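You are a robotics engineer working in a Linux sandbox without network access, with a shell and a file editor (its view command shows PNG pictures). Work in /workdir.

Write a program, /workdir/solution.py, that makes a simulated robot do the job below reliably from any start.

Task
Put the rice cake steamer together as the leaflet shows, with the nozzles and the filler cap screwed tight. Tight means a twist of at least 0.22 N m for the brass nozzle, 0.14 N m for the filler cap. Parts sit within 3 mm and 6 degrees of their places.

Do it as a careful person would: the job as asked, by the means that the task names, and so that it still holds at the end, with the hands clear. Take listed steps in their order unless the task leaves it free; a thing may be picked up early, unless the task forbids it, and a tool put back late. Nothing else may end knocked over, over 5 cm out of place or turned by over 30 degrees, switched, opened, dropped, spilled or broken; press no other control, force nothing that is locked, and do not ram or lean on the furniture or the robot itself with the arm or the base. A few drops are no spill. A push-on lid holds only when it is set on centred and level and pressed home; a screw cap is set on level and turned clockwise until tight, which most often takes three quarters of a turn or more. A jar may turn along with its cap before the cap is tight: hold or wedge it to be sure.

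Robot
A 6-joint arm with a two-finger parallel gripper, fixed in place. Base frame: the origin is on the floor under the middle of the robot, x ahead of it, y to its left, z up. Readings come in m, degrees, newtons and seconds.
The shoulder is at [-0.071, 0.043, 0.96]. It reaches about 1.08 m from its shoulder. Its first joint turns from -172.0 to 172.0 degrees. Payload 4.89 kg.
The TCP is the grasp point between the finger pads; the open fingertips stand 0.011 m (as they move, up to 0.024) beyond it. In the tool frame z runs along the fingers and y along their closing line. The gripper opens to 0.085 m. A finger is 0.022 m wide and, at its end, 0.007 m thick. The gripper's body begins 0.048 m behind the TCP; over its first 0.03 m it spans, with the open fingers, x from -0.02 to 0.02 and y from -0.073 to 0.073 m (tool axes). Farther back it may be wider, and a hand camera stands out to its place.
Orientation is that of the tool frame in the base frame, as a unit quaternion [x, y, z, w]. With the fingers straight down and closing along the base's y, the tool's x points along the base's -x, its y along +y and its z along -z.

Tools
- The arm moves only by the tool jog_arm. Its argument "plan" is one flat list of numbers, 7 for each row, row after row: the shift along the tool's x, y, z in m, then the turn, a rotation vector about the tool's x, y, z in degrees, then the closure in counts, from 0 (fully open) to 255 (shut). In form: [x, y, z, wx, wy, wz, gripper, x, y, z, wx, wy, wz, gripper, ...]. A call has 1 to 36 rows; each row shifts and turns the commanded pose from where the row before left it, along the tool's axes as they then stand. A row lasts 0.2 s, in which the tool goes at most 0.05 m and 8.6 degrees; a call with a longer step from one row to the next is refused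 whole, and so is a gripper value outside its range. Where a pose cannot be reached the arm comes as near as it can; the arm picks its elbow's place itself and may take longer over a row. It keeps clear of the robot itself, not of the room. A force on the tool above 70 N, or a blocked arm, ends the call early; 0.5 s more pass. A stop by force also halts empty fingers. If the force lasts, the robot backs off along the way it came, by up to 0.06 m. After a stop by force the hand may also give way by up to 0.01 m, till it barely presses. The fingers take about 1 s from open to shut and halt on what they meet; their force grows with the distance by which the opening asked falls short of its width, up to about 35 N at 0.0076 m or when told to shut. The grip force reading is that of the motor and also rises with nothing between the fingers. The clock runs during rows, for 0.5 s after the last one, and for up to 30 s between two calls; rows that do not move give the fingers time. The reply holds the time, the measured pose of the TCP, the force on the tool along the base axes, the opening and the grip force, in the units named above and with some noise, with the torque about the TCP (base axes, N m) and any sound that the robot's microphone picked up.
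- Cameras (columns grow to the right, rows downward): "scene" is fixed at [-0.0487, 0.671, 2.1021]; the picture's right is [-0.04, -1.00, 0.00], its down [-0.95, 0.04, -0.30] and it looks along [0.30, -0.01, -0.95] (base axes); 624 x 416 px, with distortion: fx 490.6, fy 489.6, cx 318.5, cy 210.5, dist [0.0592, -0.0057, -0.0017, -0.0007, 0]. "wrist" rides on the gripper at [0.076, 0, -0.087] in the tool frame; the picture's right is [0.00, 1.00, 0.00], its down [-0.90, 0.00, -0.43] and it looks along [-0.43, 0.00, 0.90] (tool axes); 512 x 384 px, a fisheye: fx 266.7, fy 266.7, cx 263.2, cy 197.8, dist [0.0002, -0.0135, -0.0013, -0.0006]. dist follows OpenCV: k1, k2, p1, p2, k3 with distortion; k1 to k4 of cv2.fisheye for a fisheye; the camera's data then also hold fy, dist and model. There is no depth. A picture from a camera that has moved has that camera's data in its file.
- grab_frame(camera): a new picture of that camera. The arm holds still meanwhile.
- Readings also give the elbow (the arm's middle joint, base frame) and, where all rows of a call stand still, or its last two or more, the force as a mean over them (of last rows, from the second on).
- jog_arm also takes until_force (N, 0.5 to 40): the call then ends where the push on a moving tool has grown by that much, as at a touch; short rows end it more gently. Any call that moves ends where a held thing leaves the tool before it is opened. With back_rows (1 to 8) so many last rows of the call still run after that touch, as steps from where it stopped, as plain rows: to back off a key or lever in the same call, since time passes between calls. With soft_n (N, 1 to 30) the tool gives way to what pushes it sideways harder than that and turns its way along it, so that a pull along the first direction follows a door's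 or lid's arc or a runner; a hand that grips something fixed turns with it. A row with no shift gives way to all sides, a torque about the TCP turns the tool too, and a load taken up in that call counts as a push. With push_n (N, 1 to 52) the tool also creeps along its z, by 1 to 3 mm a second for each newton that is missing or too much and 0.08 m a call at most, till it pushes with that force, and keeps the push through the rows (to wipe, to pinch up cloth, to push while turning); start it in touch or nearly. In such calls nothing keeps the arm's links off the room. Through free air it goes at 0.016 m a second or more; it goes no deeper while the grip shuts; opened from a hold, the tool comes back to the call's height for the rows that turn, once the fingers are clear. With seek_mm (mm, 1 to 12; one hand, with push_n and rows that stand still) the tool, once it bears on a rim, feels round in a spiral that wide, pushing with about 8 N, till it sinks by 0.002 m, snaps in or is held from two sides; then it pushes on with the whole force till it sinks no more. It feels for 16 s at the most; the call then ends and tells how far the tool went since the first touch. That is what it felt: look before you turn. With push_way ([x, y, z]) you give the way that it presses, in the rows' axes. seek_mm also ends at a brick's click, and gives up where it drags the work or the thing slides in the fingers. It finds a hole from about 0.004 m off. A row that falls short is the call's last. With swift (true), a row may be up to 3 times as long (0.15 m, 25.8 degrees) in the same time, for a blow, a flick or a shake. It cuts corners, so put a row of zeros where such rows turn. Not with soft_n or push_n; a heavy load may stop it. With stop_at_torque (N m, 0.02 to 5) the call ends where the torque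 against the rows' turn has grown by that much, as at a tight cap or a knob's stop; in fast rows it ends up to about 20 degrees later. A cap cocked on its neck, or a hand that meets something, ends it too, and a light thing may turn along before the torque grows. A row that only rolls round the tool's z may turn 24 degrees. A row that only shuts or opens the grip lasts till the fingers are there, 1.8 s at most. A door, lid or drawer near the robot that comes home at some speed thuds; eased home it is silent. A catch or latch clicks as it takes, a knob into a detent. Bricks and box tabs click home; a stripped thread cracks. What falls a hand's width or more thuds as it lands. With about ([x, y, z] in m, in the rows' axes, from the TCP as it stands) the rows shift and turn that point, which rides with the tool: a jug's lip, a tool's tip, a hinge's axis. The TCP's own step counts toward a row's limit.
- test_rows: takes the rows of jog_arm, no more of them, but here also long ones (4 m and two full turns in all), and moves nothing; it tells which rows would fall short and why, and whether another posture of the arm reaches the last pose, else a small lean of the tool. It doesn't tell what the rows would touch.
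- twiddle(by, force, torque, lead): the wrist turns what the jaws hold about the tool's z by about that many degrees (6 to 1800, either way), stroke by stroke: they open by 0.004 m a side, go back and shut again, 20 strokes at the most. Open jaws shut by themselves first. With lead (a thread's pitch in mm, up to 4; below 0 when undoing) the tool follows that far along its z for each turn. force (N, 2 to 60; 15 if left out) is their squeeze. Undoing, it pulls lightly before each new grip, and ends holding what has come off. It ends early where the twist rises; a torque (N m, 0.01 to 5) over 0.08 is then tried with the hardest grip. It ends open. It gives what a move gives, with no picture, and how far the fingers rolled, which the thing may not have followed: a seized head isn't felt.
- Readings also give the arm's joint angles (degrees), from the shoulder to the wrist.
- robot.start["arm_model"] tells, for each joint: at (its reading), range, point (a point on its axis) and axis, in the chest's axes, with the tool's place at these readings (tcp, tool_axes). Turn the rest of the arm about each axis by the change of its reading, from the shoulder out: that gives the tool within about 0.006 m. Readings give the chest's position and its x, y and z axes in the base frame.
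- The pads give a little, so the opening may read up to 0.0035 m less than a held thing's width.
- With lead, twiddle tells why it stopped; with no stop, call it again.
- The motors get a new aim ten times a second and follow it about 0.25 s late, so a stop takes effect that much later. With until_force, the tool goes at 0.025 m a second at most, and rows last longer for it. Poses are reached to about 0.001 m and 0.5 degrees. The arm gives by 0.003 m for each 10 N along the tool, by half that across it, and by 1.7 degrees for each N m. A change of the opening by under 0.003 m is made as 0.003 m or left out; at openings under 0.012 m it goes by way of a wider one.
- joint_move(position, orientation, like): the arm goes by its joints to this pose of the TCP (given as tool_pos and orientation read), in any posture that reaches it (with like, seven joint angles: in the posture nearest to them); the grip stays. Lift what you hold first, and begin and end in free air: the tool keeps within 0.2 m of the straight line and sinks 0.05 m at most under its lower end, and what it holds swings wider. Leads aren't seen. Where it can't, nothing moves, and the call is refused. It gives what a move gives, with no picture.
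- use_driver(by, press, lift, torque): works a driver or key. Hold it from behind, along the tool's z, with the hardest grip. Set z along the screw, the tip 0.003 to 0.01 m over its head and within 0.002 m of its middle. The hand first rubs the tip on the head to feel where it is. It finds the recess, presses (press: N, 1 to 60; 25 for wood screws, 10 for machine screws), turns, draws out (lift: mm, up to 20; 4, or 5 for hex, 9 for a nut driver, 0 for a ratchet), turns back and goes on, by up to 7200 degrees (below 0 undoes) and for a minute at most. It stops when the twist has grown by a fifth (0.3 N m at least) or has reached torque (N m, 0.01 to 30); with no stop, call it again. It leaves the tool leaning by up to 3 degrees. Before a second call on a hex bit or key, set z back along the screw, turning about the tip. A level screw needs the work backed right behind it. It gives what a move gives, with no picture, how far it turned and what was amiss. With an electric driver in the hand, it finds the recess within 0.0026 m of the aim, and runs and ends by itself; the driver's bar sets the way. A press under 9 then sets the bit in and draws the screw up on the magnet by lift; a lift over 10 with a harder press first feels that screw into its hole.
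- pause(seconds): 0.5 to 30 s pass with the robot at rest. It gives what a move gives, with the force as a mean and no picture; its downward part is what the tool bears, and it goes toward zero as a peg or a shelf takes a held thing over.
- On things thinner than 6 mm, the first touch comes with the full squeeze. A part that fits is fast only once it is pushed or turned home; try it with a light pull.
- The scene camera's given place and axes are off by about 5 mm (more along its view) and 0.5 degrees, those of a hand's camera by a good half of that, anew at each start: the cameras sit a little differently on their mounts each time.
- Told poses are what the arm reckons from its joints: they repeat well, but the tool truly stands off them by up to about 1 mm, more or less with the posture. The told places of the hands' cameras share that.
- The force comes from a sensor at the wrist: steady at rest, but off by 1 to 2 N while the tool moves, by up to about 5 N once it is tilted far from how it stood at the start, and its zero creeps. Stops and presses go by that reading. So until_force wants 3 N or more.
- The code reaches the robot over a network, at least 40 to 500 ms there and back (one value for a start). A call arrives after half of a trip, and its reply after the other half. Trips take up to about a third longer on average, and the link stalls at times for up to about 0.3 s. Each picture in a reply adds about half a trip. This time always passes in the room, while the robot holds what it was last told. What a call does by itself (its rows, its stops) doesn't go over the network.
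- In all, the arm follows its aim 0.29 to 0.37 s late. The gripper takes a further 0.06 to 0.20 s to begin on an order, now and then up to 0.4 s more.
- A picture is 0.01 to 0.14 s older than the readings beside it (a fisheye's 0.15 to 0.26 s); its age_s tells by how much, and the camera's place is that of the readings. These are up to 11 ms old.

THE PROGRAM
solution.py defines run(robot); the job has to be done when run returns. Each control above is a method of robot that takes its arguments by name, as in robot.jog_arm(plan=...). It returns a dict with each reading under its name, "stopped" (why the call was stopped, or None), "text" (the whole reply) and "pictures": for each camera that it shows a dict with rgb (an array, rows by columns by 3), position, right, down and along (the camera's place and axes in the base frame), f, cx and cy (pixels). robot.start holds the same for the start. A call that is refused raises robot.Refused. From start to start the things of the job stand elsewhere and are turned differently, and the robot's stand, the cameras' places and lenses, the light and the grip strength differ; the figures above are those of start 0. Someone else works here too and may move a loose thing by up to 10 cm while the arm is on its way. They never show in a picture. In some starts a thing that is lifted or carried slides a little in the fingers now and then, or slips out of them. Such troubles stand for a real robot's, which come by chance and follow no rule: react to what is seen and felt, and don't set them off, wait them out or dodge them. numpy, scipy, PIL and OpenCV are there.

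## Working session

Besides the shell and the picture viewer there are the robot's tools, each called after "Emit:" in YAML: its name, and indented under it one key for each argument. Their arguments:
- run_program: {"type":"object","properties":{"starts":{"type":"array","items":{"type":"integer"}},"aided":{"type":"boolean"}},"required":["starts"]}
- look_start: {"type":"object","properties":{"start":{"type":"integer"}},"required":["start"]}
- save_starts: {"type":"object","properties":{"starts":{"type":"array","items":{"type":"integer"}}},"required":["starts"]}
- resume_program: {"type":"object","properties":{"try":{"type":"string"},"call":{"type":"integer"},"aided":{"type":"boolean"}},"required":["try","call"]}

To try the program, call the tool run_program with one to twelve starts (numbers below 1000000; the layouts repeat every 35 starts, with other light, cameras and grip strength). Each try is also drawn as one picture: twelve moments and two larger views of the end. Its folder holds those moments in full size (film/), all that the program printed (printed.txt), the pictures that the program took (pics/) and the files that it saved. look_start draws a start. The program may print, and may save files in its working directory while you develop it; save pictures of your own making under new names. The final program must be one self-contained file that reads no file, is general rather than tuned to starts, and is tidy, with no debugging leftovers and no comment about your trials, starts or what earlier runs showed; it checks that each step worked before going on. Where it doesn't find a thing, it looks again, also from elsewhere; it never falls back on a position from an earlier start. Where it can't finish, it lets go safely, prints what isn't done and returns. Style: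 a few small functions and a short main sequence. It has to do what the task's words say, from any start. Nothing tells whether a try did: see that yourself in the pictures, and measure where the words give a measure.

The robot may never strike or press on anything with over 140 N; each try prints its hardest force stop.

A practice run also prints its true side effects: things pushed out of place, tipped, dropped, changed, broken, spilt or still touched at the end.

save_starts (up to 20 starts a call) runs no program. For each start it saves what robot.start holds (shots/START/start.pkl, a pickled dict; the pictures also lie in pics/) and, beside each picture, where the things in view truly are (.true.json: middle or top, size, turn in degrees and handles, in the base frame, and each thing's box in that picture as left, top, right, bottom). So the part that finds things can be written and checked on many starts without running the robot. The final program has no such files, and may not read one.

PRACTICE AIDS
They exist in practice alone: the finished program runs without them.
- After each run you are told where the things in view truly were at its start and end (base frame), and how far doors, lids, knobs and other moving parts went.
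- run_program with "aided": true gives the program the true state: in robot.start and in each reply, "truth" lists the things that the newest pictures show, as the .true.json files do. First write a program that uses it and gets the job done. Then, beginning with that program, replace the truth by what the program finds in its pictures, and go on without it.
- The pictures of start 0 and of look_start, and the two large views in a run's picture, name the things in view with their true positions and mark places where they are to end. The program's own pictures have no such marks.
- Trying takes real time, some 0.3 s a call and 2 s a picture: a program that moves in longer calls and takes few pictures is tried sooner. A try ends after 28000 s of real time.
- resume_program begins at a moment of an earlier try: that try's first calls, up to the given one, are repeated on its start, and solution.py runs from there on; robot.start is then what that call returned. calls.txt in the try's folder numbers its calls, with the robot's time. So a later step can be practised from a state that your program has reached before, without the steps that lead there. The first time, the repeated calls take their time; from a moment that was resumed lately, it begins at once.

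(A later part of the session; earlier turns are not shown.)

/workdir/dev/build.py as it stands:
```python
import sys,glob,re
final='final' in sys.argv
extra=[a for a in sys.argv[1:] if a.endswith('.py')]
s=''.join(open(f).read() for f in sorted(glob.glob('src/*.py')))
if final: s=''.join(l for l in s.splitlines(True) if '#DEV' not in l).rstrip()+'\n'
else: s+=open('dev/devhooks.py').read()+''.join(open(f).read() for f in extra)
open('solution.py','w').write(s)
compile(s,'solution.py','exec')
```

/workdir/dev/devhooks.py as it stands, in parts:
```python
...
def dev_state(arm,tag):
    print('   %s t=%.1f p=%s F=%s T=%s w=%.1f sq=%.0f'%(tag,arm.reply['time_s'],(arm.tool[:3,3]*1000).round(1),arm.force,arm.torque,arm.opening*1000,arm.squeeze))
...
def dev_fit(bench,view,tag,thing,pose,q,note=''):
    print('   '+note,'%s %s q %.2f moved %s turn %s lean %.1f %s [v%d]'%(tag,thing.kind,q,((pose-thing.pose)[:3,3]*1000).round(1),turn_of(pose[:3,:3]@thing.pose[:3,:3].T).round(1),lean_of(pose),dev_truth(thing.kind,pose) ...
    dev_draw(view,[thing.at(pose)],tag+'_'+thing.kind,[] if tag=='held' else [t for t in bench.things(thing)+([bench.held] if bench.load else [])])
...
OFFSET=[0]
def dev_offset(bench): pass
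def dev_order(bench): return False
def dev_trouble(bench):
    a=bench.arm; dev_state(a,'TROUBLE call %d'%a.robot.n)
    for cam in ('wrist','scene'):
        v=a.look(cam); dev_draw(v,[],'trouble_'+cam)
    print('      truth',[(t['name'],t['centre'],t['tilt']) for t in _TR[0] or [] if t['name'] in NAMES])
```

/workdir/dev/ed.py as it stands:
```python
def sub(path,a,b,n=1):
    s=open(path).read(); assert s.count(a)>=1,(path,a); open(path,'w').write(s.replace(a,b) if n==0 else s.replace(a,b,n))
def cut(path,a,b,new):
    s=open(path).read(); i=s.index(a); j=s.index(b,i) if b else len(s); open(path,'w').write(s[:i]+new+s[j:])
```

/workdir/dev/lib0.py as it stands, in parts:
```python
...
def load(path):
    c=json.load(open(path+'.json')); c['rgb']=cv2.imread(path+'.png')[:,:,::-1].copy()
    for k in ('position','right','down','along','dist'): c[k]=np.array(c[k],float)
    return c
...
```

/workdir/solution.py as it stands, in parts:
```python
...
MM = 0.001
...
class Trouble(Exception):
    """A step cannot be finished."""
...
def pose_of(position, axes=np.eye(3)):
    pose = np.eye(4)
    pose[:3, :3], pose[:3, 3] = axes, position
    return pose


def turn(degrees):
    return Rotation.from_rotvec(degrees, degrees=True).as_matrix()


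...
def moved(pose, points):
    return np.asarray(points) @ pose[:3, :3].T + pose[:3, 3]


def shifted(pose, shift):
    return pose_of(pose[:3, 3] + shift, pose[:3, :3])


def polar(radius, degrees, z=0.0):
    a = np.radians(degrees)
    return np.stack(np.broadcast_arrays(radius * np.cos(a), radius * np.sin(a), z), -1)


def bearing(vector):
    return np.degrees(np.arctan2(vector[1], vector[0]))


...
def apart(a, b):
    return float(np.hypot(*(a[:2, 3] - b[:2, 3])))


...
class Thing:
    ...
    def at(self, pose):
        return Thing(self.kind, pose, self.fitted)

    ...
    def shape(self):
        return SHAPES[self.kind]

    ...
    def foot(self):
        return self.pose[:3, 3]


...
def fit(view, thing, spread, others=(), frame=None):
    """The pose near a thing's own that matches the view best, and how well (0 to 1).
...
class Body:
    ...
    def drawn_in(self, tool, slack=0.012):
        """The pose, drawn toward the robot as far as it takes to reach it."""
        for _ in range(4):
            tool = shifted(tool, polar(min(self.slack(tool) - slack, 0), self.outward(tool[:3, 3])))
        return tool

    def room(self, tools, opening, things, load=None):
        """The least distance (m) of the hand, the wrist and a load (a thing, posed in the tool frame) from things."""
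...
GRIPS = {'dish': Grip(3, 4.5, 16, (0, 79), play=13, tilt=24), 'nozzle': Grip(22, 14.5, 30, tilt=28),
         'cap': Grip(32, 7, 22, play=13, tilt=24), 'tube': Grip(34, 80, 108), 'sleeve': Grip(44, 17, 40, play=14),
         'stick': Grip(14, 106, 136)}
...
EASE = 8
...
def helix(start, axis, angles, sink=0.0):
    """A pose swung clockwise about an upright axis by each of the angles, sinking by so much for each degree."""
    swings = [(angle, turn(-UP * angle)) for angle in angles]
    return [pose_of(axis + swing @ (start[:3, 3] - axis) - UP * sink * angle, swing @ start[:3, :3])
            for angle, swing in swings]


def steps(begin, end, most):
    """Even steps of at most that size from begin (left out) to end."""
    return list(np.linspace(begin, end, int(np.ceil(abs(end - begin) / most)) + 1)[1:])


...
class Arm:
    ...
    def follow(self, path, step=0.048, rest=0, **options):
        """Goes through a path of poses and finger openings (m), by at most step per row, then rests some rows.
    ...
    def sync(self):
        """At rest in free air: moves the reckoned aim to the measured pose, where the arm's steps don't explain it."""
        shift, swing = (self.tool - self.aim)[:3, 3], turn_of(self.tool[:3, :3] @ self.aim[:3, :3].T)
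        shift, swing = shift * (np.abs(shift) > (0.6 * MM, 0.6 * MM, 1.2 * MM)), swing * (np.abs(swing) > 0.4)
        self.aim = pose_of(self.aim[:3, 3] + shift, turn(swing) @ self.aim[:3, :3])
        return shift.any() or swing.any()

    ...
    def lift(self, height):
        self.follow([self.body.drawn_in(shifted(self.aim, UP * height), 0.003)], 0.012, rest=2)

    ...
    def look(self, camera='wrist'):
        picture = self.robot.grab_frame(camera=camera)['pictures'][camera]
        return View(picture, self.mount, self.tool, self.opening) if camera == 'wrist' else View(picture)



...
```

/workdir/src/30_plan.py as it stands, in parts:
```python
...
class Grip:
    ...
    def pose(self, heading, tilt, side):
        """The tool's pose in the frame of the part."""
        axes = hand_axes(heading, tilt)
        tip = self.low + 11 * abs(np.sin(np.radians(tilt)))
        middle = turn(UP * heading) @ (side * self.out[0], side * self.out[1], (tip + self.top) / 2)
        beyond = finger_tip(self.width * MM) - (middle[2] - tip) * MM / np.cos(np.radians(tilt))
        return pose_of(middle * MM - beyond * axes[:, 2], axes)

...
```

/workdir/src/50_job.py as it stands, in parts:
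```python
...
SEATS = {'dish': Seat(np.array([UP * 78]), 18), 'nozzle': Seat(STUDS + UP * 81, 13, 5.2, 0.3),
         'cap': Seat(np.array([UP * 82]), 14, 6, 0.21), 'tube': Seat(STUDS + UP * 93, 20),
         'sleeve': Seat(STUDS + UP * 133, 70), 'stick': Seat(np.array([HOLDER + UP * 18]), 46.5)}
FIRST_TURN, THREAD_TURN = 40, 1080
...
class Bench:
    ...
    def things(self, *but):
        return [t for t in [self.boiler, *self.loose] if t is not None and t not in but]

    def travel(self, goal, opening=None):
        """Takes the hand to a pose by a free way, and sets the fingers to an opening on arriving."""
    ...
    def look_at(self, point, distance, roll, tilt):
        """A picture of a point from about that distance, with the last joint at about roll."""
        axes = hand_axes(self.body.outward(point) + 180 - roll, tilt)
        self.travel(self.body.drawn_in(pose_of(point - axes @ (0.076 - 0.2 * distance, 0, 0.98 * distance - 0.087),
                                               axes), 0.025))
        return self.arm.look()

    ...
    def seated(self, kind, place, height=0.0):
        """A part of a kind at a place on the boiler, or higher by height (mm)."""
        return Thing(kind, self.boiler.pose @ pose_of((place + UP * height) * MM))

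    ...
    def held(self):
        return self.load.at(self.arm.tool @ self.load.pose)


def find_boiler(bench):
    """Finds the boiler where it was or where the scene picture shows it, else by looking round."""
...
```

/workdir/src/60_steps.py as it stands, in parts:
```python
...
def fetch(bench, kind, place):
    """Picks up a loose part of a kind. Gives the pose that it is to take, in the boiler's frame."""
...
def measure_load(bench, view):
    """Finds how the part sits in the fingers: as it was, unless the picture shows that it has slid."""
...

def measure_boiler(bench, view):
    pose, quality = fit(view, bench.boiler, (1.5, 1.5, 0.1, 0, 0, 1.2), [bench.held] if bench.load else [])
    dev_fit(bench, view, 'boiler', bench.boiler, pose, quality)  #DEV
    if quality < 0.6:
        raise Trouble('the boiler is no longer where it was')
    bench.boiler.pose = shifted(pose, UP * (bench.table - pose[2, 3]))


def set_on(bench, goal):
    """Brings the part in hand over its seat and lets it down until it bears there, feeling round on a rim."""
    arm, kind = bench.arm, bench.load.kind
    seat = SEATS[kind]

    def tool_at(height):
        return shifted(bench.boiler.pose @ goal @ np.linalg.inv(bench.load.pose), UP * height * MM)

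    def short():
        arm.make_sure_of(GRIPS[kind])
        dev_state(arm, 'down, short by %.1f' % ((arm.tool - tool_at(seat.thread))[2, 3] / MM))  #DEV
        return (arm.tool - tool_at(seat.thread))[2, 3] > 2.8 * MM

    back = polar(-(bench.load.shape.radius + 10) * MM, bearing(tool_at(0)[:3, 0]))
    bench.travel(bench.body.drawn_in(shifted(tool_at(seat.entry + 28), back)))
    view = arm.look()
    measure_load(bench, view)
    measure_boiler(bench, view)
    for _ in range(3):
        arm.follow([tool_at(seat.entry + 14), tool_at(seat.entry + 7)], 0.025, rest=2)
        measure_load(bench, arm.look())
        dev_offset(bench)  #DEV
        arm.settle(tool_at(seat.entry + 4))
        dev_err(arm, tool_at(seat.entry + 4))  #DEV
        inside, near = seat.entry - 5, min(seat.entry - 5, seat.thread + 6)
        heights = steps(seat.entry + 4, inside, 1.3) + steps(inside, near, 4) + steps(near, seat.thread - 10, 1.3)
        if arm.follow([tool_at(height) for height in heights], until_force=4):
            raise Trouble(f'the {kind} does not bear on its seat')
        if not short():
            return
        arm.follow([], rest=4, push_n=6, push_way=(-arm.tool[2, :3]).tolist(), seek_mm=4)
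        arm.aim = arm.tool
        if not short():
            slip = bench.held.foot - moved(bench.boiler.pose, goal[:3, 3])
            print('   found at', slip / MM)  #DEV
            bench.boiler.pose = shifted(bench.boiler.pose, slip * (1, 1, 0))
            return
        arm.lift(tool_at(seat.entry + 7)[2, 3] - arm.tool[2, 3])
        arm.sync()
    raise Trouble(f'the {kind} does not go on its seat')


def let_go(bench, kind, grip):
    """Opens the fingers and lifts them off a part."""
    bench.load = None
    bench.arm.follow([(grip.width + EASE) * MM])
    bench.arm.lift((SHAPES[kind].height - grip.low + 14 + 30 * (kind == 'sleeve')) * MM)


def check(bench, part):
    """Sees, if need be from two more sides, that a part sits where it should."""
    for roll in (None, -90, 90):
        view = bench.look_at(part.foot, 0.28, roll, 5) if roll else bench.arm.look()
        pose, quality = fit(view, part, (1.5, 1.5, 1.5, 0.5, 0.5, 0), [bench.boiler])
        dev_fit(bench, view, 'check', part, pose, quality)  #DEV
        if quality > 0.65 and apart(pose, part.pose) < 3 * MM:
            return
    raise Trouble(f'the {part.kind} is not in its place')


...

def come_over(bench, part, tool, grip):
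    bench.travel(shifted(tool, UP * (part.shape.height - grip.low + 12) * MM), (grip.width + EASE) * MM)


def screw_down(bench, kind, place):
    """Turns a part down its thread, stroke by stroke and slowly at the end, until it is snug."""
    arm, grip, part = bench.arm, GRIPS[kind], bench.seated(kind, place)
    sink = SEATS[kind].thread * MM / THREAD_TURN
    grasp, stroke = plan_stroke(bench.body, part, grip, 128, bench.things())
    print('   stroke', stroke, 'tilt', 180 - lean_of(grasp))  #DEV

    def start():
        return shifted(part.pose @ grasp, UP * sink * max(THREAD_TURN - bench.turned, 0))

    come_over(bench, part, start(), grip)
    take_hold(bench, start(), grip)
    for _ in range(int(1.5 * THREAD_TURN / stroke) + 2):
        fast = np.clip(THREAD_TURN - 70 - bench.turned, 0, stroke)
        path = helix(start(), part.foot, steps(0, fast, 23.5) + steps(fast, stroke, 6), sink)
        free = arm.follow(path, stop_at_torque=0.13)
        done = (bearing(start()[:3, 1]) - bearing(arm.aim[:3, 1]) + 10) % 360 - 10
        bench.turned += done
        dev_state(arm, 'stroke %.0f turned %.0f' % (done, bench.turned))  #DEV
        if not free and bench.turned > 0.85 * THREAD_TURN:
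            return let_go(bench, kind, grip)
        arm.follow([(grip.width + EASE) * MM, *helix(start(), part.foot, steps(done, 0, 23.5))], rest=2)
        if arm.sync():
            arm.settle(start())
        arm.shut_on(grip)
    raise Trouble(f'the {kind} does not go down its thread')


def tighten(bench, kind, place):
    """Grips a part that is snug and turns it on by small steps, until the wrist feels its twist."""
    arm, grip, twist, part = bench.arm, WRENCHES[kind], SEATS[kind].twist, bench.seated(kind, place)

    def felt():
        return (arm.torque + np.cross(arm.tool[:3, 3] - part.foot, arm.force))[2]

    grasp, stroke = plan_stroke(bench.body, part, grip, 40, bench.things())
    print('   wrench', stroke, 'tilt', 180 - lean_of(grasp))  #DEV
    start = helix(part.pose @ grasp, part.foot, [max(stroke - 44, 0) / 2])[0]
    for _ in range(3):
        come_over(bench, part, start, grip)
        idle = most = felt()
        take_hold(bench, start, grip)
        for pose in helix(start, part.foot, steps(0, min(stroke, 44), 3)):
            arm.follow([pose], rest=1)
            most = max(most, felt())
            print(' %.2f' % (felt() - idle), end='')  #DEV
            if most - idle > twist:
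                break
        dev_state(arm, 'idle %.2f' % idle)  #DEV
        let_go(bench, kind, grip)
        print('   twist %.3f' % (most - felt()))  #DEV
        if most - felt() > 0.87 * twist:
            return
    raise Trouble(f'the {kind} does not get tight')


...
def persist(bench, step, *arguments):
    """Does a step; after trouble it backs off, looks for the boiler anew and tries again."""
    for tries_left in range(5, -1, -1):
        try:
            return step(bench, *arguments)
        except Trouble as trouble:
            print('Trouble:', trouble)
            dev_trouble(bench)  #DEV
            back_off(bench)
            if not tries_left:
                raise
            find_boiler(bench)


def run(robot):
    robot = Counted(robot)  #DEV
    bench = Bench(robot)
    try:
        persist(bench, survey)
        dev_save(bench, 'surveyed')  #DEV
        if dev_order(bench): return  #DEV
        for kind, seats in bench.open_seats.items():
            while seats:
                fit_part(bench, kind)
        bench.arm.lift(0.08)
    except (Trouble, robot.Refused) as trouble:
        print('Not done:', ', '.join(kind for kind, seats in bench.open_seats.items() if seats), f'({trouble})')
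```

```bash
cd /workdir; grep -v "loose\|truth" runs/013_start1/printed.txt | sed 's/the force on the tool changed by as much as was asked.*/force/; s/; the commanded pose.*//' | cut -c1-175 | head -95
```

```text
boiler [0.4637 0.7949 0.74  ] 0.8361774682998657
calibration [0.4624 0.7946 0.7379] 0.9488243460655212
   t=49.6 stopped in row 15: force
   felt 1.1 t=49.6 p=[415.5 784.  841.3] F=[-0.2  0.9  0.9] T=[-0.1  -0.04 -0.01] w=16.0 sq=0
calibration [0.4623 0.7944 0.7389] [-1.4336 -1.0752 -2.8896] 0.9385359287261963
== saved surveyed call 25 t=63 real=139 cpu=15
plan dish (278,976) cost 8.2 tilt -16 pick slack 32 roll -58 place slack 110 roll -14
    pick dish q 1.00 moved [ 0.  -0.2  0. ] turn [ 0.   0.  -0.1] lean 0.0 err [-0.2 -0.8 -1. ] tilt 0 [v4]
   shut t=79.5 p=[218.9 923.1 774.1] F=[-0.2  1.3  0.3] T=[-0.06  0.05 -0.01] w=4.5 sq=20
   0.27/0.60/0.80/ held dish q 0.80 moved [ -4.2   1.8 -18.2] turn [ 3.9 11.8 -0.9] lean 12.1 err [ 0.2  1.  -2.6] tilt 13 [v5]
    boiler boiler q 0.89 moved [0.3 0.3 0. ] turn [0.  0.  0.1] lean 0.0  [v6]
   0.76/0.98/0.98/ held dish q 0.98 moved [-2.  -1.  -0.2] turn [0.8 1.3 0.2] lean 1.2 err [-1.4 -0.5 -0.6] tilt 2 [v7]
   OFFSET [ 1.1639 -2.2125  0.    ]
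   off [ 0.4  0.2 -0.6] [-0.   0.  -0.1]
   t=93.4 stopped in row 9: force
   down, short by 14.0 t=93.4 p=[384.  811.9 861.4] F=[ 0.3  0.3 -1.7] T=[-0.06  0.26 -0.02] w=5.3 sq=21
   t=96.5 the tool went since the first touch: [-0.001, -0.0007, -0.0049] | stopped in row 4: it sank and bears again, or is held from two sides
   down, short by 6.6 t=96.5 p=[382.9 811.5 854. ] F=[0.6 0.7 0.6] T=[-0.07  0.27  0.  ] w=4.5 sq=20
   0.49/0.98/0.98/ held dish q 0.98 moved [1.  2.7 3.3] turn [ 5.1 -3.9  1.3] lean 6.4 err [-1.  -0.3 -1. ] tilt 6 [v8]
   off [ 0.3 -0.  -1. ] [-0.2  0.2  0.1]
   t=104.1 stopped in row 9: force
   down, short by 14.9 t=104.1 p=[384.5 814.1 862.7] F=[ 0.2  1.6 -2.1] T=[-0.01  0.28  0.08] w=5.3 sq=21
   t=108.3 the tool went since the first touch: [-0.0017, 0.0005, -0.0142] | stopped in row 4: it sank and bears again, or is held from two sides
   down, short by 0.6 t=108.3 p=[382.8 814.8 848.4] F=[ 1.4 -0.5  2.1] T=[0.05 0.26 0.01] w=5.3 sq=22
   found at [-1.9119  0.8199  2.1115]
    check dish q 0.94 moved [0.3 0.5 0.4] turn [ 0.2 -0.3 -0. ] lean 0.4 err [-0.8 -0.2 -0.7] tilt 0 [v9]
== saved dish done call 50 t=111 real=291 cpu=20
plan nozzle (135,940) cost 6.3 tilt -12 pick slack 34 roll -24 place slack 46 roll -11
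    pick nozzle q 0.86 moved [-0.5 -0.3  0.1] turn [0. 0. 0.] lean 0.0 err [-0.6 -0.6 -1. ] tilt 0 [v11]
   shut t=128.8 p=[135.7 936.  782.5] F=[ 0.4  1.3 -0.1] T=[-0.14  0.01  0.02] w=22.0 sq=23
   0.87/0.98/0.97/ held nozzle q 0.98 moved [-0.6 -0.3  0.2] turn [-0.3  0.2  0. ] lean 0.5 err [-1.5 -0.5 -1.2] tilt 0 [v12]
    boiler boiler q 0.74 moved [0.1 1.1 0. ] turn [ 0.  0. -0.] lean 0.0  [v13]
   0.86/0.96/0.96/ held nozzle q 0.96 moved [-0.6  0.1  0.2] turn [-0.2  0.1  0. ] lean 0.4 err [-1.1 -0.3 -1. ] tilt 0 [v14]
   OFFSET [-2.4615 -0.437   0.    ]
   off [0.  0.3 0.6] [-0.   0.1 -0.2]
   t=140.9 stopped in row 8: force
   down, short by 7.0 t=140.9 p=[512.  803.  871.2] F=[ 2.2  0.9 -0.3] T=[-0.22 -0.02 -0.04] w=22.0 sq=23
   t=144.6 the tool went since the first touch: [0.0011, -0.0003, -0.0067] | stopped in row 4: it sank and bears again, or is held from two sides
   down, short by 0.4 t=144.6 p=[512.7 802.8 864.6] F=[0.8 0.9 1. ] T=[-0.12  0.04 -0.01] w=22.0 sq=23
   found at [1.3368 0.345  5.6381]
   first turn t=146.6 p=[510.7 804.7 864.4] F=[2.3 4.1 2.1] T=[-0.07  0.11  0.06] w=22.0 sq=23
    check nozzle q 0.94 moved [0.3 0.4 0.1] turn [-0.1  0.1 -0. ] lean 0.2 err [-1.2 -0.3 -0.7] tilt 0 [v15]
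   stroke 132 tilt 15.999999999999972
   shut t=159.6 p=[517.1 803.2 865.6] F=[1.7 4.2 0. ] T=[-0.08 -0.01  0.03] w=21.5 sq=23
   stroke 132 turned 172 t=165.7 p=[510.  806.1 865.1] F=[7.2 2.  0.2] T=[-0.08  0.12  0.05] w=21.5 sq=22
   stroke 132 turned 304 t=181.0 p=[510.3 805.9 864.2] F=[ 5.6 -2.   0.2] T=[-0.12 -0.03  0.05] w=22.0 sq=23
   t=194.0 stopped in row 18: the torque grew by the amount asked
   stroke 117 turned 421 t=194.0 p=[510.3 805.1 864.6] F=[2.1 0.3 1.4] T=[ 0.01  0.12 -0.02] w=22.0 sq=23
   stroke 132 turned 553 t=209.9 p=[510.  805.8 863. ] F=[ 4.2 -0.8  0.3] T=[-0.01  0.02  0.05] w=22.0 sq=23
   t=225.0 stopped in row 15: the torque grew by the amount asked
   stroke 101 turned 653 t=225.0 p=[510.6 803.8 863.4] F=[2.5 0.5 0.6] T=[-0.12  0.12 -0.04] w=21.5 sq=23
   stroke 132 turned 785 t=236.7 p=[509.8 805.8 862.5] F=[ 3.5 -1.5  0.2] T=[0.01 0.02 0.06] w=22.0 sq=22
   t=248.9 stopped in row 15: the torque grew by the amount asked
   stroke 104 turned 890 t=248.9 p=[509.8 803.8 862. ] F=[ 2.6 -0.6  0.8] T=[-0.08  0.15 -0.02] w=22.0 sq=23
   stroke 132 turned 1022 t=262.0 p=[510.3 805.8 861.2] F=[ 5.7 -2.5  0.1] T=[0.   0.1  0.05] w=21.5 sq=23
   t=275.8 stopped in row 15: the torque grew by the amount asked
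   stroke 84 turned 1105 t=275.8 p=[510.7 802.5 861. ] F=[0.8 0.  0. ] T=[-0.11  0.09 -0.16] w=21.5 sq=23
   wrench 44 tilt 12.000000000000028
   shut t=285.5 p=[508.4 801.1 847.5] F=[ 2.8 -2.2  0.1] T=[0.07 0.02 0.1 ] w=35.2 sq=23
 0.35   idle -0.01 t=286.7 p=[508.4 801.6 847.5] F=[ 3.  -3.4  0.4] T=[-0.05  0.06  0.31] w=35.5 sq=22
   twist 0.396
== saved nozzle done call 112 t=290 real=922 cpu=25
plan cap (669,641) cost 5.3 tilt -4 pick slack 46 roll 69 place slack 44 roll 12
    pick cap q 0.98 moved [ 0.7  0.  -0.1] turn [0. 0. 0.] lean 0.0 err [-0.7  0.1 -1.2] tilt 0 [v17]
   shut t=304.8 p=[669.3 642.2 774.4] F=[-0.3  0.3  0.5] T=[-0.03 -0.05  0.01] w=31.5 sq=22
   0.92/0.96/0.96/ held cap q 0.92 moved [0.  0.1 0.2] turn [-0.1  0.1  0. ] lean 0.2 err [-0.5 -0.4 -1.3] tilt 0 [v18]
    boiler boiler q 0.84 moved [ 0.1 -0.5 -0. ] turn [ 0.   0.  -0.4] lean 0.0  [v19]
   0.88/0.96/0.95/ held cap q 0.96 moved [-0.6 -0.1  0.1] turn [-0.7  0.6 -0. ] lean 0.9 err [-0.9 -0.3 -0.3] tilt 0 [v20]
   OFFSET [1.9841 0.2518 0.    ]
   off [-0.6 -0.2  0.2] [ 0.3  0.1 -0.1]
   t=319.3 stopped in row 8: force
   down, short by 5.8 t=319.3 p=[461.3 792.9 864.1] F=[-0.8  0.5  0.8] T=[-0.02 -0.03  0.  ] w=31.5 sq=23
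   t=323.8 the tool went since the first touch: [-0.001, -0.0002, -0.0058] | stopped in row 4: it sank and bears again, or is held from two sides
   down, short by 0.0 t=323.8 p=[460.4 792.8 858.3] F=[0.  1.1 1.7] T=[-0.05  0.07  0.  ] w=31.5 sq=22
   found at [-2.1279 -0.3313  6.0339]
   first turn t=325.9 p=[460.1 793.2 858. ] F=[0.5 0.2 3.3] T=[-0.01  0.05  0.03] w=31.5 sq=23
    check cap q 0.90 moved [ 0.3 -0.  -1. ] turn [-0.1  0.2 -0. ] lean 0.2 err [-1.  -0.3 -2.1] tilt 0 [v21]
   stroke 328 tilt 0.0
   shut t=340.3 p=[460.6 792.8 856.8] F=[-0.5  0.4  0.6] T=[-0.04 -0.1   0.01] w=31.5 sq=23
   stroke 328 turned 368 t=344.7 p=[460.8 792.9 854.7] F=[-0.4  0.4 -0.2] T=[-0.15 -0.07  0.05] w=31.5 sq=23
   stroke 328 turned 696 t=357.1 p=[461.2 793.5 853.2] F=[-0.6  0.4 -0.2] T=[-0.06 -0.11  0.06] w=31.5 sq=23
   stroke 328 turned 1024 t=367.3 p=[461.2 793.4 851.8] F=[ 0.1  0.1 -0.3] T=[-0.06 -0.07  0.06] w=31.2 sq=23
   t=375.9 stopped in row 8: the torque grew by the amount asked
   stroke 41 turned 1065 t=375.9 p=[461.  793.5 852.2] F=[-0.4  0.8 -0.3] T=[-0.1  -0.04 -0.13] w=31.5 sq=23
   wrench 328 tilt 0.0
   shut t=388.2 p=[461.2 793.9 851.3] F=[1.3 0.1 0.4] T=[-0.06 -0.05  0.  ] w=32.0 sq=23
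 0.14 0.12 0.15 0.21 0.21 0.18 0.31   idle 0.04 t=396.8 p=[461.2 793.7 851.2] F=[-0.3  0.5  0.1] T=[-0.08 -0.08  0.35] w=32.0 sq=22
   twist 0.360
== saved cap done call 162 t=401 real=1256 cpu=28
plan tube (639,547) cost 6.0 tilt -16 pick slack 134 roll -91 place slack 42 roll -31
    pick tube q 0.93 moved [-0.8 -0.1  0.1] turn [0. 0. 0.] lean 0.0 err [-0.8  0.1 -1. ] tilt 0 [v23]
   shut t=417.3 p=[639.2 544.1 848.8] F=[0.4 1.1 0. ] T=[-0.17  0.05  0.04] w=33.5 sq=22
   0.83/0.93/0.92/ held tube q 0.93 moved [-0.  -0.8 -0. ] turn [-0.2 -0.3 -0.1] lean 0.7 err [-1.1 -0.7 -1.2] tilt 0 [v24]
    boiler boiler q 0.89 moved [ 0.1 -1.3 -0. ] turn [0. 0. 0.] lean 0.0  [v25]
   0.92/0.90/0.90/ held tube q 0.92 moved [0.1 0.4 0.4] turn [-0. -0. -0.] lean 0.3 err [-1.4 -0.2 -0.8] tilt 0 [v26]
```

```bash
cd /workdir; grep -v "loose\|truth" runs/013_start16/printed.txt | sed 's/the force on the tool changed by as much as was asked.*/force/; s/; the commanded pose.*//' | cut -c1-175 | grep -v "held\|boiler boiler\| off " | head -100
```

```text
boiler [0.5649 0.749  0.74  ] 0.935153603553772
calibration [0.5659 0.7531 0.7394] 0.9578123688697815
   t=51.9 stopped in row 15: force
   felt 0.5 t=51.9 p=[568.5 705.3 842.1] F=[-0.5  0.5  1.4] T=[-0.04 -0.09 -0.02] w=16.1 sq=0
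calibration [0.5659 0.753  0.7398] [-0.4719  2.8781  2.514 ] 0.9594254493713379
== saved surveyed call 24 t=66 real=142 cpu=14
plan dish (346,926) cost 2.8 tilt 0 pick slack 34 roll -95 place slack 71 roll -139
    pick dish q 0.96 moved [0.1 0.1 0.2] turn [ 0.  0. -0.] lean 0.0 err [ 0.4  0.6 -0. ] tilt 0 [v4]
   shut t=82.7 p=[319.5 852.9 772.8] F=[0.2 0.6 1. ] T=[-0.09 -0.06 -0.04] w=4.4 sq=31
   OFFSET [-2.2302  1.1297  0.    ]
   t=96.7 stopped in row 9: force
   down, short by 13.3 t=96.7 p=[569.5 674.4 859.9] F=[ 1.2  0.5 -1.6] T=[-0.22 -0.09 -0.08] w=4.4 sq=31
   down, short by -0.1 t=100.3 p=[569.5 674.2 846.5] F=[0.3 0.8 0.1] T=[-0.15  0.01 -0.08] w=4.4 sq=31
   found at [ 0.2092 -0.4275  0.8021]
    check dish q 0.83 moved [-0.4  0.9 -1.6] turn [ 0.  -0.2  0. ] lean 0.2 err [-1.3  1.9 -1.8] tilt 0 [v8]
== saved dish done call 42 t=104 real=252 cpu=19
plan nozzle (304,785) cost 8.0 tilt -16 pick slack 116 roll -92 place slack 30 roll -35
    pick nozzle q 0.88 moved [ 0.3 -0.1  0.1] turn [0. 0. 0.] lean 0.0 err [-0.1  0.2 -0.1] tilt 0 [v10]
   shut t=121.6 p=[308.4 783.  784.6] F=[-0.1  0.4  0.8] T=[-0.03 -0.01 -0.03] w=21.1 sq=34
   OFFSET [ 1.6344 -1.8917  0.    ]
   t=137.3 stopped in row 6: force
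   down, short by 8.1 t=137.3 p=[564.5 802.9 878.3] F=[-1.4  0.6  1.2] T=[-0.02  0.04 -0.01] w=21.1 sq=34
   down, short by 1.8 t=141.5 p=[563.9 803.1 872. ] F=[0.4 0.1 1.9] T=[0.   0.08 0.01] w=21.1 sq=34
   found at [-0.9768  0.2978  6.9817]
   first turn t=143.7 p=[561.8 804.1 871.7] F=[0.1 3.3 2.9] T=[0.04 0.18 0.09] w=21.1 sq=34
    check nozzle q 0.95 moved [-0.5  0.9  0.6] turn [-0.1 -0.   0. ] lean 0.1 err [-1.  -0.7  0.6] tilt 0 [v14]
   stroke 128 tilt 28.0
   shut t=156.8 p=[568.9 799.  866.7] F=[2.8 1.8 0.7] T=[ 0.13 -0.06 -0.03] w=22.0 sq=34
   stroke 128 turned 168 t=161.4 p=[554.9 806.8 866.1] F=[1.4 1.9 1.5] T=[0.06 0.21 0.08] w=22.0 sq=33
   stroke 128 turned 296 t=173.3 p=[554.8 806.8 865.7] F=[1.7 1.5 0.9] T=[0.04 0.26 0.07] w=21.6 sq=34
   stroke 128 turned 424 t=186.5 p=[555.2 806.9 864.4] F=[2.5 1.  2.4] T=[0.   0.23 0.  ] w=21.6 sq=34
   t=197.1 stopped in row 11: the torque grew by the amount asked
   stroke 73 turned 497 t=197.1 p=[558.1 799.7 863.7] F=[-0.1 -0.8  2. ] T=[0.04 0.19 0.08] w=22.0 sq=34
   t=206.9 stopped in row 13: the torque grew by the amount asked
   stroke 82 turned 579 t=206.9 p=[556.3 800.4 864.3] F=[ 0.2 -0.7  1.2] T=[0.07 0.21 0.09] w=22.0 sq=34
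   t=216.1 stopped in row 11: the torque grew by the amount asked
   stroke 73 turned 652 t=216.1 p=[557.3 799.3 864. ] F=[-0.3 -0.8  1.3] T=[0.07 0.18 0.1 ] w=22.0 sq=34
   stroke 128 turned 780 t=227.9 p=[554.5 806.6 863.2] F=[-0.2  4.2  0.7] T=[-0.02  0.18  0.1 ] w=21.6 sq=34
   stroke 128 turned 908 t=240.7 p=[554.9 806.3 862.4] F=[0.9 0.8 1.3] T=[0.13 0.16 0.1 ] w=21.1 sq=34
   t=251.3 stopped in row 7: the torque grew by the amount asked
   stroke 38 turned 946 t=251.3 p=[562.9 797.1 861.4] F=[-0.1 -1.2  1.3] T=[0.02 0.12 0.03] w=22.0 sq=33
   wrench 40 tilt 15.999999999999972
   shut t=262.4 p=[566.5 796.  849.3] F=[ 0.3 -0.3  1.4] T=[ 0.08 -0.05 -0.03] w=34.8 sq=34
 0.04 0.07 0.07 0.06 0.07 0.09 0.08 0.08 0.09 0.04 0.08 0.01 0.07 0.09   idle -0.02 t=282.3 p=[559.5 796.6 849. ] F=[ 0.7 -0.3  0.7] T=[-0.01  0.    0.06] w=34.8 sq=34
   twist 0.063
   shut t=294.0 p=[566.3 796.5 849.2] F=[3.1 0.4 0.9] T=[-0.03  0.1   0.  ] w=35.6 sq=32
 0.02 0.01 0.02 0.04 0.03 0.04 0.07 0.04 0.05 0.07 0.05 0.05 0.07 0.06   idle 0.01 t=313.8 p=[559.3 796.8 849.1] F=[ 1.6 -0.8  2. ] T=[0.02 0.1  0.05] w=35.6 sq=32
   twist 0.080
   shut t=325.1 p=[566.6 795.8 849.7] F=[-0.3 -1.1  1.5] T=[ 0.08 -0.06 -0.01] w=36.1 sq=33
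 0.03 0.03 0.07 0.05 0.08 0.08 0.03 0.09 0.09 0.12 0.09 0.08 0.07 0.11   idle -0.03 t=344.8 p=[559.3 796.1 849.5] F=[-1.2 -0.1  1.4] T=[-0.08 -0.06  0.09] w=36.1 sq=34
   twist 0.079
Trouble: the nozzle does not get tight
   TROUBLE call 151 t=348.4 p=[559.4 796.  892.6] F=[ 0.4 -0.7  1.2] T=[0.05 0.1  0.  ] w=44.0 sq=0
boiler [0.5648 0.7524 0.7398] 0.8370795249938965
   wrench 40 tilt 15.999999999999972
   shut t=371.9 p=[566.1 797.1 850.4] F=[ 2.7 -0.5  1.9] T=[ 0.06 -0.11 -0.04] w=34.8 sq=34
 0.07 0.06 0.06 0.05 0.08 0.04 0.07 0.04 0.05 0.16 0.36   idle -0.01 t=387.6 p=[560.9 797.1 849.8] F=[ 3.7 -1.2  1.9] T=[0.03 0.11 0.31] w=34.8 sq=34
   twist 0.319
== saved nozzle done call 173 t=392 real=1302 cpu=31
plan cap (750,603) cost 9.0 tilt -8 pick slack 31 roll 44 place slack 43 roll -37
    pick cap q 0.96 moved [-0.5 -0.6 -0.1] turn [0. 0. 0.] lean 0.0 err [-0.9  0.8 -0.3] tilt 0 [v18]
   shut t=411.9 p=[747.2 603.5 776. ] F=[0.  0.2 1.1] T=[0.01 0.02 0.01] w=31.9 sq=34
   OFFSET [-1.8409  0.7818  0.    ]
   t=427.5 stopped in row 7: force
   down, short by 7.2 t=427.5 p=[564.  750.3 866.4] F=[ 0.8 -0.5  0.8] T=[ 0.02  0.01 -0.01] w=31.9 sq=34
   down, short by 1.5 t=431.7 p=[565.  750.2 860.7] F=[ 0.  -0.2  1.6] T=[-0.02 -0.02  0.  ] w=31.9 sq=34
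   found at [ 1.8199 -0.5436  7.5386]
   first turn t=434.0 p=[563.7 751.1 860.6] F=[2.  0.3 2.7] T=[ 0.01  0.08 -0.01] w=31.9 sq=34
    check cap q 0.92 moved [-0.3 -0.  -0.6] turn [-0.   0.2  0. ] lean 0.2 err [-1.2 -0.2 -0.8] tilt 0 [v22]
   stroke 136 tilt 3.999999999999943
   shut t=445.7 p=[565.7 752.5 858.6] F=[1.  1.6 1.2] T=[ 0.   -0.15 -0.03] w=31.7 sq=34
   stroke 136 turned 176 t=451.9 p=[565.6 752.5 857.9] F=[ 2.6 -2.5  0.6] T=[ 0.16 -0.02  0.02] w=31.7 sq=33
   stroke 136 turned 312 t=464.0 p=[565.6 752.3 857.2] F=[ 3.3 -0.6  0.4] T=[ 0.05 -0.01  0.01] w=31.7 sq=34
   stroke 136 turned 448 t=477.3 p=[565.5 752.3 856.1] F=[4.1 0.1 1.1] T=[0.   0.07 0.01] w=31.7 sq=34
   stroke 136 turned 584 t=489.3 p=[565.5 752.4 856.1] F=[4.4 0.7 1.9] T=[-0.03  0.09  0.02] w=31.7 sq=34
   stroke 136 turned 720 t=501.8 p=[565.2 752.3 855.8] F=[ 3.4 -0.4  0.5] T=[ 0.02 -0.04  0.02] w=31.7 sq=34
   stroke 136 turned 856 t=515.2 p=[565.3 752.3 853.9] F=[ 3.2 -0.2  0.8] T=[0.09 0.02 0.03] w=31.7 sq=34
   stroke 136 turned 992 t=530.5 p=[565.2 752.5 853.9] F=[-0.4 -1.7  0.3] T=[0.05 0.05 0.01] w=31.9 sq=34
   t=543.6 stopped in row 21: the torque grew by the amount asked
   stroke 115 turned 1107 t=543.6 p=[564.9 752.3 854.2] F=[ 1.5 -0.2  0.9] T=[ 0.02  0.09 -0.21] w=31.7 sq=34
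   wrench 136 tilt 3.999999999999943
   shut t=556.5 p=[565.3 751.7 852.5] F=[ 2.1 -1.   1.1] T=[ 0.1  -0.04 -0.01] w=31.7 sq=33
 0.22   idle -0.02 t=558.0 p=[565.3 751.7 852.5] F=[ 4.  -0.4  0.9] T=[0.09 0.08 0.2 ] w=31.7 sq=34
   twist 0.234
== saved cap done call 231 t=562 real=1892 cpu=36
plan tube (788,459) cost 7.6 tilt -20 pick slack 72 roll -93 place slack 38 roll -13
    pick tube q 0.98 moved [ 0.4 -0.3  0.2] turn [0. 0. 0.] lean 0.0 err [-0.5  0.1 -0.1] tilt 0 [v24]
   shut t=581.4 p=[790.3 455.9 848.2] F=[ 0.1 -0.7  1.8] T=[ 0.02 -0.02 -0.02] w=32.8 sq=33
   OFFSET [-2.4911  0.2109  0.    ]
   t=596.9 stopped in row 8: force
   down, short by 17.4 t=596.9 p=[558.6 802.3 954.9] F=[ 1.9 -0.7  1.9] T=[ 0.01 -0.02  0.04] w=32.8 sq=34
   down, short by -0.2 t=602.3 p=[560.6 801.6 937.3] F=[ 0.5 -0.8  1.6] T=[0.08 0.07 0.03] w=32.8 sq=34
   found at [ 1.4214 -1.1414 -0.1873]
    check tube q 0.95 moved [ 1.1  1.1 -0.6] turn [-0.1 -0.   0. ] lean 0.1 err [ 0.1  0.8 -0.8] tilt 0 [v28]
== saved tube done call 250 t=606 real=2043 cpu=40
plan sleeve (622,485) cost 9.4 tilt -24 pick slack 215 roll -88 place slack 53 roll -34
    pick sleeve q 0.92 moved [-0.  -0.8 -0. ] turn [0. 0. 0.] lean 0.0 err [-0.9 -0.3 -0.2] tilt 0 [v30]
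   shut t=624.7 p=[624.1 480.3 784.5] F=[ 0.  -1.2  1.1] T=[ 0.11  0.   -0.04] w=44.4 sq=33
   OFFSET [0.4849 2.4525 0.    ]
   t=639.1 stopped in row 8: force
```

```bash
cd /workdir; cat > dev/lg.sh <<'E'
#!/bin/bash
grep -v "loose\|truth" runs/$1/printed.txt | sed 's/the force on the tool changed by as much as was asked.*/force/; s/; the commanded pose.*//; s/the torque grew by the amount asked/torque/' | cut -c1-${2:-175}
E
chmod +x dev/lg.sh; dev/lg.sh 013_start1 | sed -n '96,122p'; echo; dev/lg.sh 013_start16 | grep -A22 "sleeve done"
```

```text
   OFFSET [ 1.6414 -1.8857  0.    ]
   off [-0.7 -0.3  0.6] [ 0.2 -0.2 -0.2]
   t=432.2 stopped in row 9: force
   down, short by 16.8 t=432.2 p=[515.5 799.2 954.2] F=[-0.1  1.3 -0.7] T=[-0.21 -0.02 -0.02] w=33.5 sq=23
   t=451.6 the tool went since the first touch: [-0.0029, -0.0021, -0.0016]
   down, short by -1.0 t=451.6 p=[512.9 797.2 936.4] F=[3.6 6.1 5.8] T=[-0.01 -0.23 -0.01] w=32.8 sq=23
   found at [-1.1292 -0.8343 -0.9297]
    check tube q 0.95 moved [ 0.2  3.6 -0.1] turn [-0.3 -0.3  0. ] lean 0.4 err [-1.   0.3 -1.2] tilt 0 [v27]
    check tube q 0.88 moved [0.3 3.6 0.5] turn [-0.1 -0.2 -0. ] lean 0.2 err [-0.8  0.1 -0.5] tilt 0 [v28]
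    check tube q 0.86 moved [-0.   4.  -0.2] turn [-0.2 -0.1 -0. ] lean 0.2 err [-1.   0.6 -1.3] tilt 0 [v29]
Trouble: the tube is not in its place
   TROUBLE call 186 t=465.2 p=[ 504.1  716.3 1017.2] F=[-0.6  0.7 -0.2] T=[-0.1  -0.09  0.02] w=42.0 sq=0
boiler [0.4613 0.7928 0.7389] 0.7825000882148743
plan tube (591,601) cost 6.1 tilt -16 pick slack 123 roll -96 place slack 43 roll -32
    pick tube q 0.97 moved [-0.4 -0.1  0. ] turn [0. 0. 0.] lean 0.0 err [-1.3 -0.2 -1. ] tilt 0 [v33]
   shut t=500.9 p=[592.5 598.  849.2] F=[-0.5  1.2 -0.1] T=[-0.15 -0.1   0.02] w=34.0 sq=23
   t=502.6 stopped in row 5: the held thing left the tool
Trouble: the arm was stopped (stopped in row 5: the held thing left the tool
   TROUBLE call 201 t=502.6 p=[592.5 597.6 879.7] F=[ 0.1  1.  -0.4] T=[-0.13  0.02  0.01] w=0.0 sq=7
boiler [0.4613 0.7925 0.7389] 0.7672415971755981
plan tube (686,493) cost 6.0 tilt -16 pick slack 127 roll -97 place slack 37 roll -42
    pick tube q 0.98 moved [-0.3  0.1  0.2] turn [0. 0. 0.] lean 0.0 err [-0.8  0.3 -0.9] tilt 0 [v37]
   shut t=534.6 p=[687.4 490.8 847.8] F=[0.1 0.9 0. ] T=[-0.11 -0.03  0.01] w=34.0 sq=22
   0.23/0.34/0.39/ held tube q 0.34 moved [0.9 1.4 1.7] turn [ 0.3 -0.3 -0.1] lean 0.6 err [ -1.2  31.9 -20.4] tilt 68 [v38]
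Trouble: the tube does not sit in the fingers as it should
   TROUBLE call 218 t=540.1 p=[505.  819.3 986.6] F=[ 2.  -1.3  3.3] T=[-0.24 -0.03  0.06] w=32.8 sq=22
boiler [0.4607 0.793  0.7389] 0.8001394271850586

== saved sleeve done call 270 t=656 real=2199 cpu=45
plan stick (826,538) cost 5.5 tilt -16 pick slack 41 roll -35 place slack 166 roll -29
    pick stick q 0.90 moved [-0.1 -0.1 -0. ] turn [0. 0. 0.] lean 0.0 err [-1.2 -0.2 -0.3] tilt 0 [v37]
   shut t=676.0 p=[824.1 534.  876.7] F=[ 0.1 -1.1  1.6] T=[0.1  0.05 0.01] w=13.6 sq=34
   0.74/0.93/0.92/ held stick q 0.93 moved [-0.5  0.6  0.8] turn [-0.8  0.5  0.1] lean 0.9 err [-0.1  1.1  0.4] tilt 0 [v38]
    boiler boiler q 0.83 moved [-1. -2.  0.] turn [0.  0.  0.3] lean 0.0  [v39]
   0.30/0.54/0.96/ held stick q 0.96 moved [ 7.3 22.9 14.9] turn [10.2 -3.5 -0. ] lean 11.1 err [ 0.9  4.6 -0.7] tilt 15 [v40]
   OFFSET [-2.498   0.1006  0.    ]
   off [ 0.5  0.5 -0.3] [-0.4 -0.2 -0.4]
   t=694.9 stopped in row 13: force
   down, short by 27.4 t=694.9 p=[530.  648.  906.2] F=[ 0.4 -2.7  2.7] T=[-0.06 -0.04 -0.05] w=13.6 sq=34
   t=708.8 the tool went since the first touch: [0.0007, -0.0075, -0.0196] | stopped in row 4: it sank and bears again, or is held from two sides
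   down, short by 7.7 t=708.8 p=[530.7 640.7 886.5] F=[ 0.3 -0.6  1.5] T=[-0.02  0.02 -0.02] w=13.6 sq=34
   0.41/0.57/0.62/ held stick q 0.57 moved [ 0.6 -4.4  1.4] turn [-2.6 -0.1 -0.1] lean 2.7 err [  2.4   9.  -39. ] tilt 26 [v41]
   off [-0.5  0.4  0.1] [-0.  -0.1 -0. ]
   t=719.9 stopped in row 13: force
   down, short by 28.4 t=719.9 p=[529.5 646.7 905.5] F=[ 0.3 -1.2  1.6] T=[0.14 0.05 0.  ] w=13.6 sq=34
   t=732.5 the tool went since the first touch: [-0.005, -0.0031, -0.0179] | stopped in row 4: it sank and bears again, or is held from two sides
   down, short by 10.6 t=732.5 p=[524.5 643.8 887.7] F=[-0.5 -0.7  1.7] T=[-0.02  0.01 -0.01] w=13.6 sq=34
   0.42/0.47/0.55/ held stick q 0.55 moved [ 2.3 -4.1 -0.4] turn [-1.4 -1.7 -0.3] lean 2.3 err [  2.7   7.8 -40.5] tilt 25 [v42]
   off [-0.2  0.5  0.3] [-0.1  0.2  0.1]
   t=742.2 stopped in row 13: force
   down, short by 29.3 t=742.2 p=[531.9 648.  906.6] F=[ 0.  -0.2  1.1] T=[-0.04  0.01  0.  ] w=13.6 sq=34
```

```bash
cd /workdir; cat > /tmp/e7.py <<'E'
import sys; sys.path.insert(0,'dev')
from ed import *
P='src/60_steps.py'
cut(P,"    back = polar(-(bench.load","        dev_offset",'''    back = polar(-(bench.load.shape.radius + 10) * MM, bearing(tool_at(0)[:3, 0]))
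    stands = np.array([bench.body.drawn_in(shifted(tool_at(seat.entry + more), back)) for more in range(28, 200, 10)])
    bench.travel(stands[np.argmax(bench.body.room(stands, arm.opening, bench.things(), bench.load) > 0.018)])
    view = arm.look()
    measure_load(bench, view)
    measure_boiler(bench, view, [bench.held])
    for _ in range(3):
        bench.travel(tool_at(seat.entry + 8))
        measure_load(bench, arm.look())
''')
sub(P,"""        if not short():
            slip = bench.held.foot - moved(bench.boiler.pose, goal[:3, 3])
            print('   found at', slip / MM)  #DEV
            bench.boiler.pose = shifted(bench.boiler.pose, slip * (1, 1, 0))
            return
        arm.lift(tool_at(seat.entry + 7)[2, 3] - arm.tool[2, 3])
        arm.sync()
""","""        if not short():
            return
        arm.lift(max(tool_at(seat.entry + 8)[2, 3] - arm.tool[2, 3], 0.008))
""")
cut(P,"def measure_boiler","def set_on",'''def measure_boiler(bench, view, others):
    pose, quality = fit(view, bench.boiler, (2, 2, 0, 0, 0, 1.2), others)
    dev_fit(bench, view, 'boiler', bench.boiler, pose, quality)  #DEV
    if quality < 0.6:
        raise Trouble('the boiler is no longer where it was')
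    bench.boiler.pose = pose


''')
cut(P,"def check","def come_over",'''def check(bench, kind, place):
    """Sees, if need be from other sides, that a part sits on its seat or on the start of its thread."""
    for roll in (None, -90, 90):
        if roll:
            find_boiler(bench)
        part = bench.seated(kind, place, SEATS[kind].thread)
        view = bench.look_at(part.foot, 0.28, roll, 5) if roll else bench.arm.look()
        boiler, quality = fit(view, bench.boiler, (2, 2, 0, 0, 0, 1.2), [part])
        dev_fit(bench, view, 'boiler', bench.boiler, boiler, quality)  #DEV
        if quality > 0.7:
            bench.boiler.pose = boiler
        part = bench.seated(kind, place, SEATS[kind].thread)
        pose, quality = fit(view, part, (1.5, 1.5, 1.5, 0.5, 0.5, 0), [bench.boiler])
        dev_fit(bench, view, 'check', part, pose, quality)  #DEV
        if quality > 0.65 and apart(pose, part.pose) < 3.5 * MM:
            return
    raise Trouble(f'the {kind} is not in its place')


def place_part(bench, kind, place):
    """Takes a part of a kind and leaves it on its seat, a threaded one with a first turn."""
    arm = bench.arm
    set_on(bench, fetch(bench, kind, place))
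    if SEATS[kind].thread:
        arm.follow(helix(arm.aim, bench.held.foot, steps(0, FIRST_TURN, 20), MM / FIRST_TURN), stop_at_torque=0.2)
        dev_state(arm, 'first turn')  #DEV
        bench.turned = FIRST_TURN
    let_go(bench, kind, GRIPS[kind])
    check(bench, kind, place)


''')
cut(P,"        fast = np.clip(","        arm.follow([(grip.width + EASE) * MM, *helix",'''        fast = np.clip(THREAD_TURN - 60 - bench.turned, 0, stroke)
        free = (arm.follow(helix(start(), part.foot, steps(0, fast, 23.5), sink), stop_at_torque=0.2)
                and arm.follow(helix(start(), part.foot, steps(fast, stroke, 6), sink), stop_at_torque=0.13))
        done = (bearing(start()[:3, 1]) - bearing(arm.aim[:3, 1]) + 10) % 360 - 10
        bench.turned += done
        dev_state(arm, 'stroke %.0f turned %.0f' % (done, bench.turned))  #DEV
        if not free and bench.turned > THREAD_TURN - 60:
            return let_go(bench, kind, grip)
''')
sub(P,"""    for _ in range(3):
        come_over(bench, part, start, grip)""","""    for _ in range(4):
        come_over(bench, part, start, grip)""")
sub(P,"""    else:
        bench.load = None
        arm.follow([min""","""    else:
        if bench.load:
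            bench.loose.append(bench.taken.at(pose_of(np.r_[bench.held.foot[:2], bench.taken.foot[2]])))
        bench.load = None
        arm.follow([min""")
sub(P,"range(5, -1, -1)","range(3, -1, -1)")
sub(P,"""        print('Not done:', ', '.join(kind for kind, seats in bench.open_seats.items() if seats), f'({trouble})')
""","""        print('Not done:', ', '.join(kind for kind, seats in bench.open_seats.items() if seats), f'({trouble})')
    dev_end(bench)  #DEV
""")
sub(P,"        if dev_order(bench): return  #DEV","        if dev_order(bench): return dev_end(bench)  #DEV")
sub(P,"            dev_trouble(bench)  #DEV","            dev_trouble(bench, trouble)  #DEV")
sub(P,"        print('   twist %.3f' % (most - felt()))  #DEV","        dev_twist(most - felt())  #DEV")
sub('src/50_job.py',"14, 6, 0.21)","14, 6, 0.2)")
sub('dev/devhooks.py',"def dev_trouble(bench):\n","_LOG=[];_TW=[]\ndef dev_twist(t): print('   twist %.3f'%t); _TW.append('%.2f'%t)\ndef dev_end(bench):\n    print(' '*2100); print('twists',*_TW,'left',sum(map(len,bench.open_seats.values())),'real %.0f'%(_tm.time()-_T0)); print(*_LOG[:5],sep='\\n')\ndef dev_trouble(bench,trouble):\n    _LOG.append('t=%.0f %s'%(bench.arm.reply['time_s'],str(trouble)[:70]))\n")
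E
python3 /tmp/e7.py; python3 dev/build.py; python3 -m pyflakes solution.py | head
```

```text
python3.13: No module named pyflakes
```

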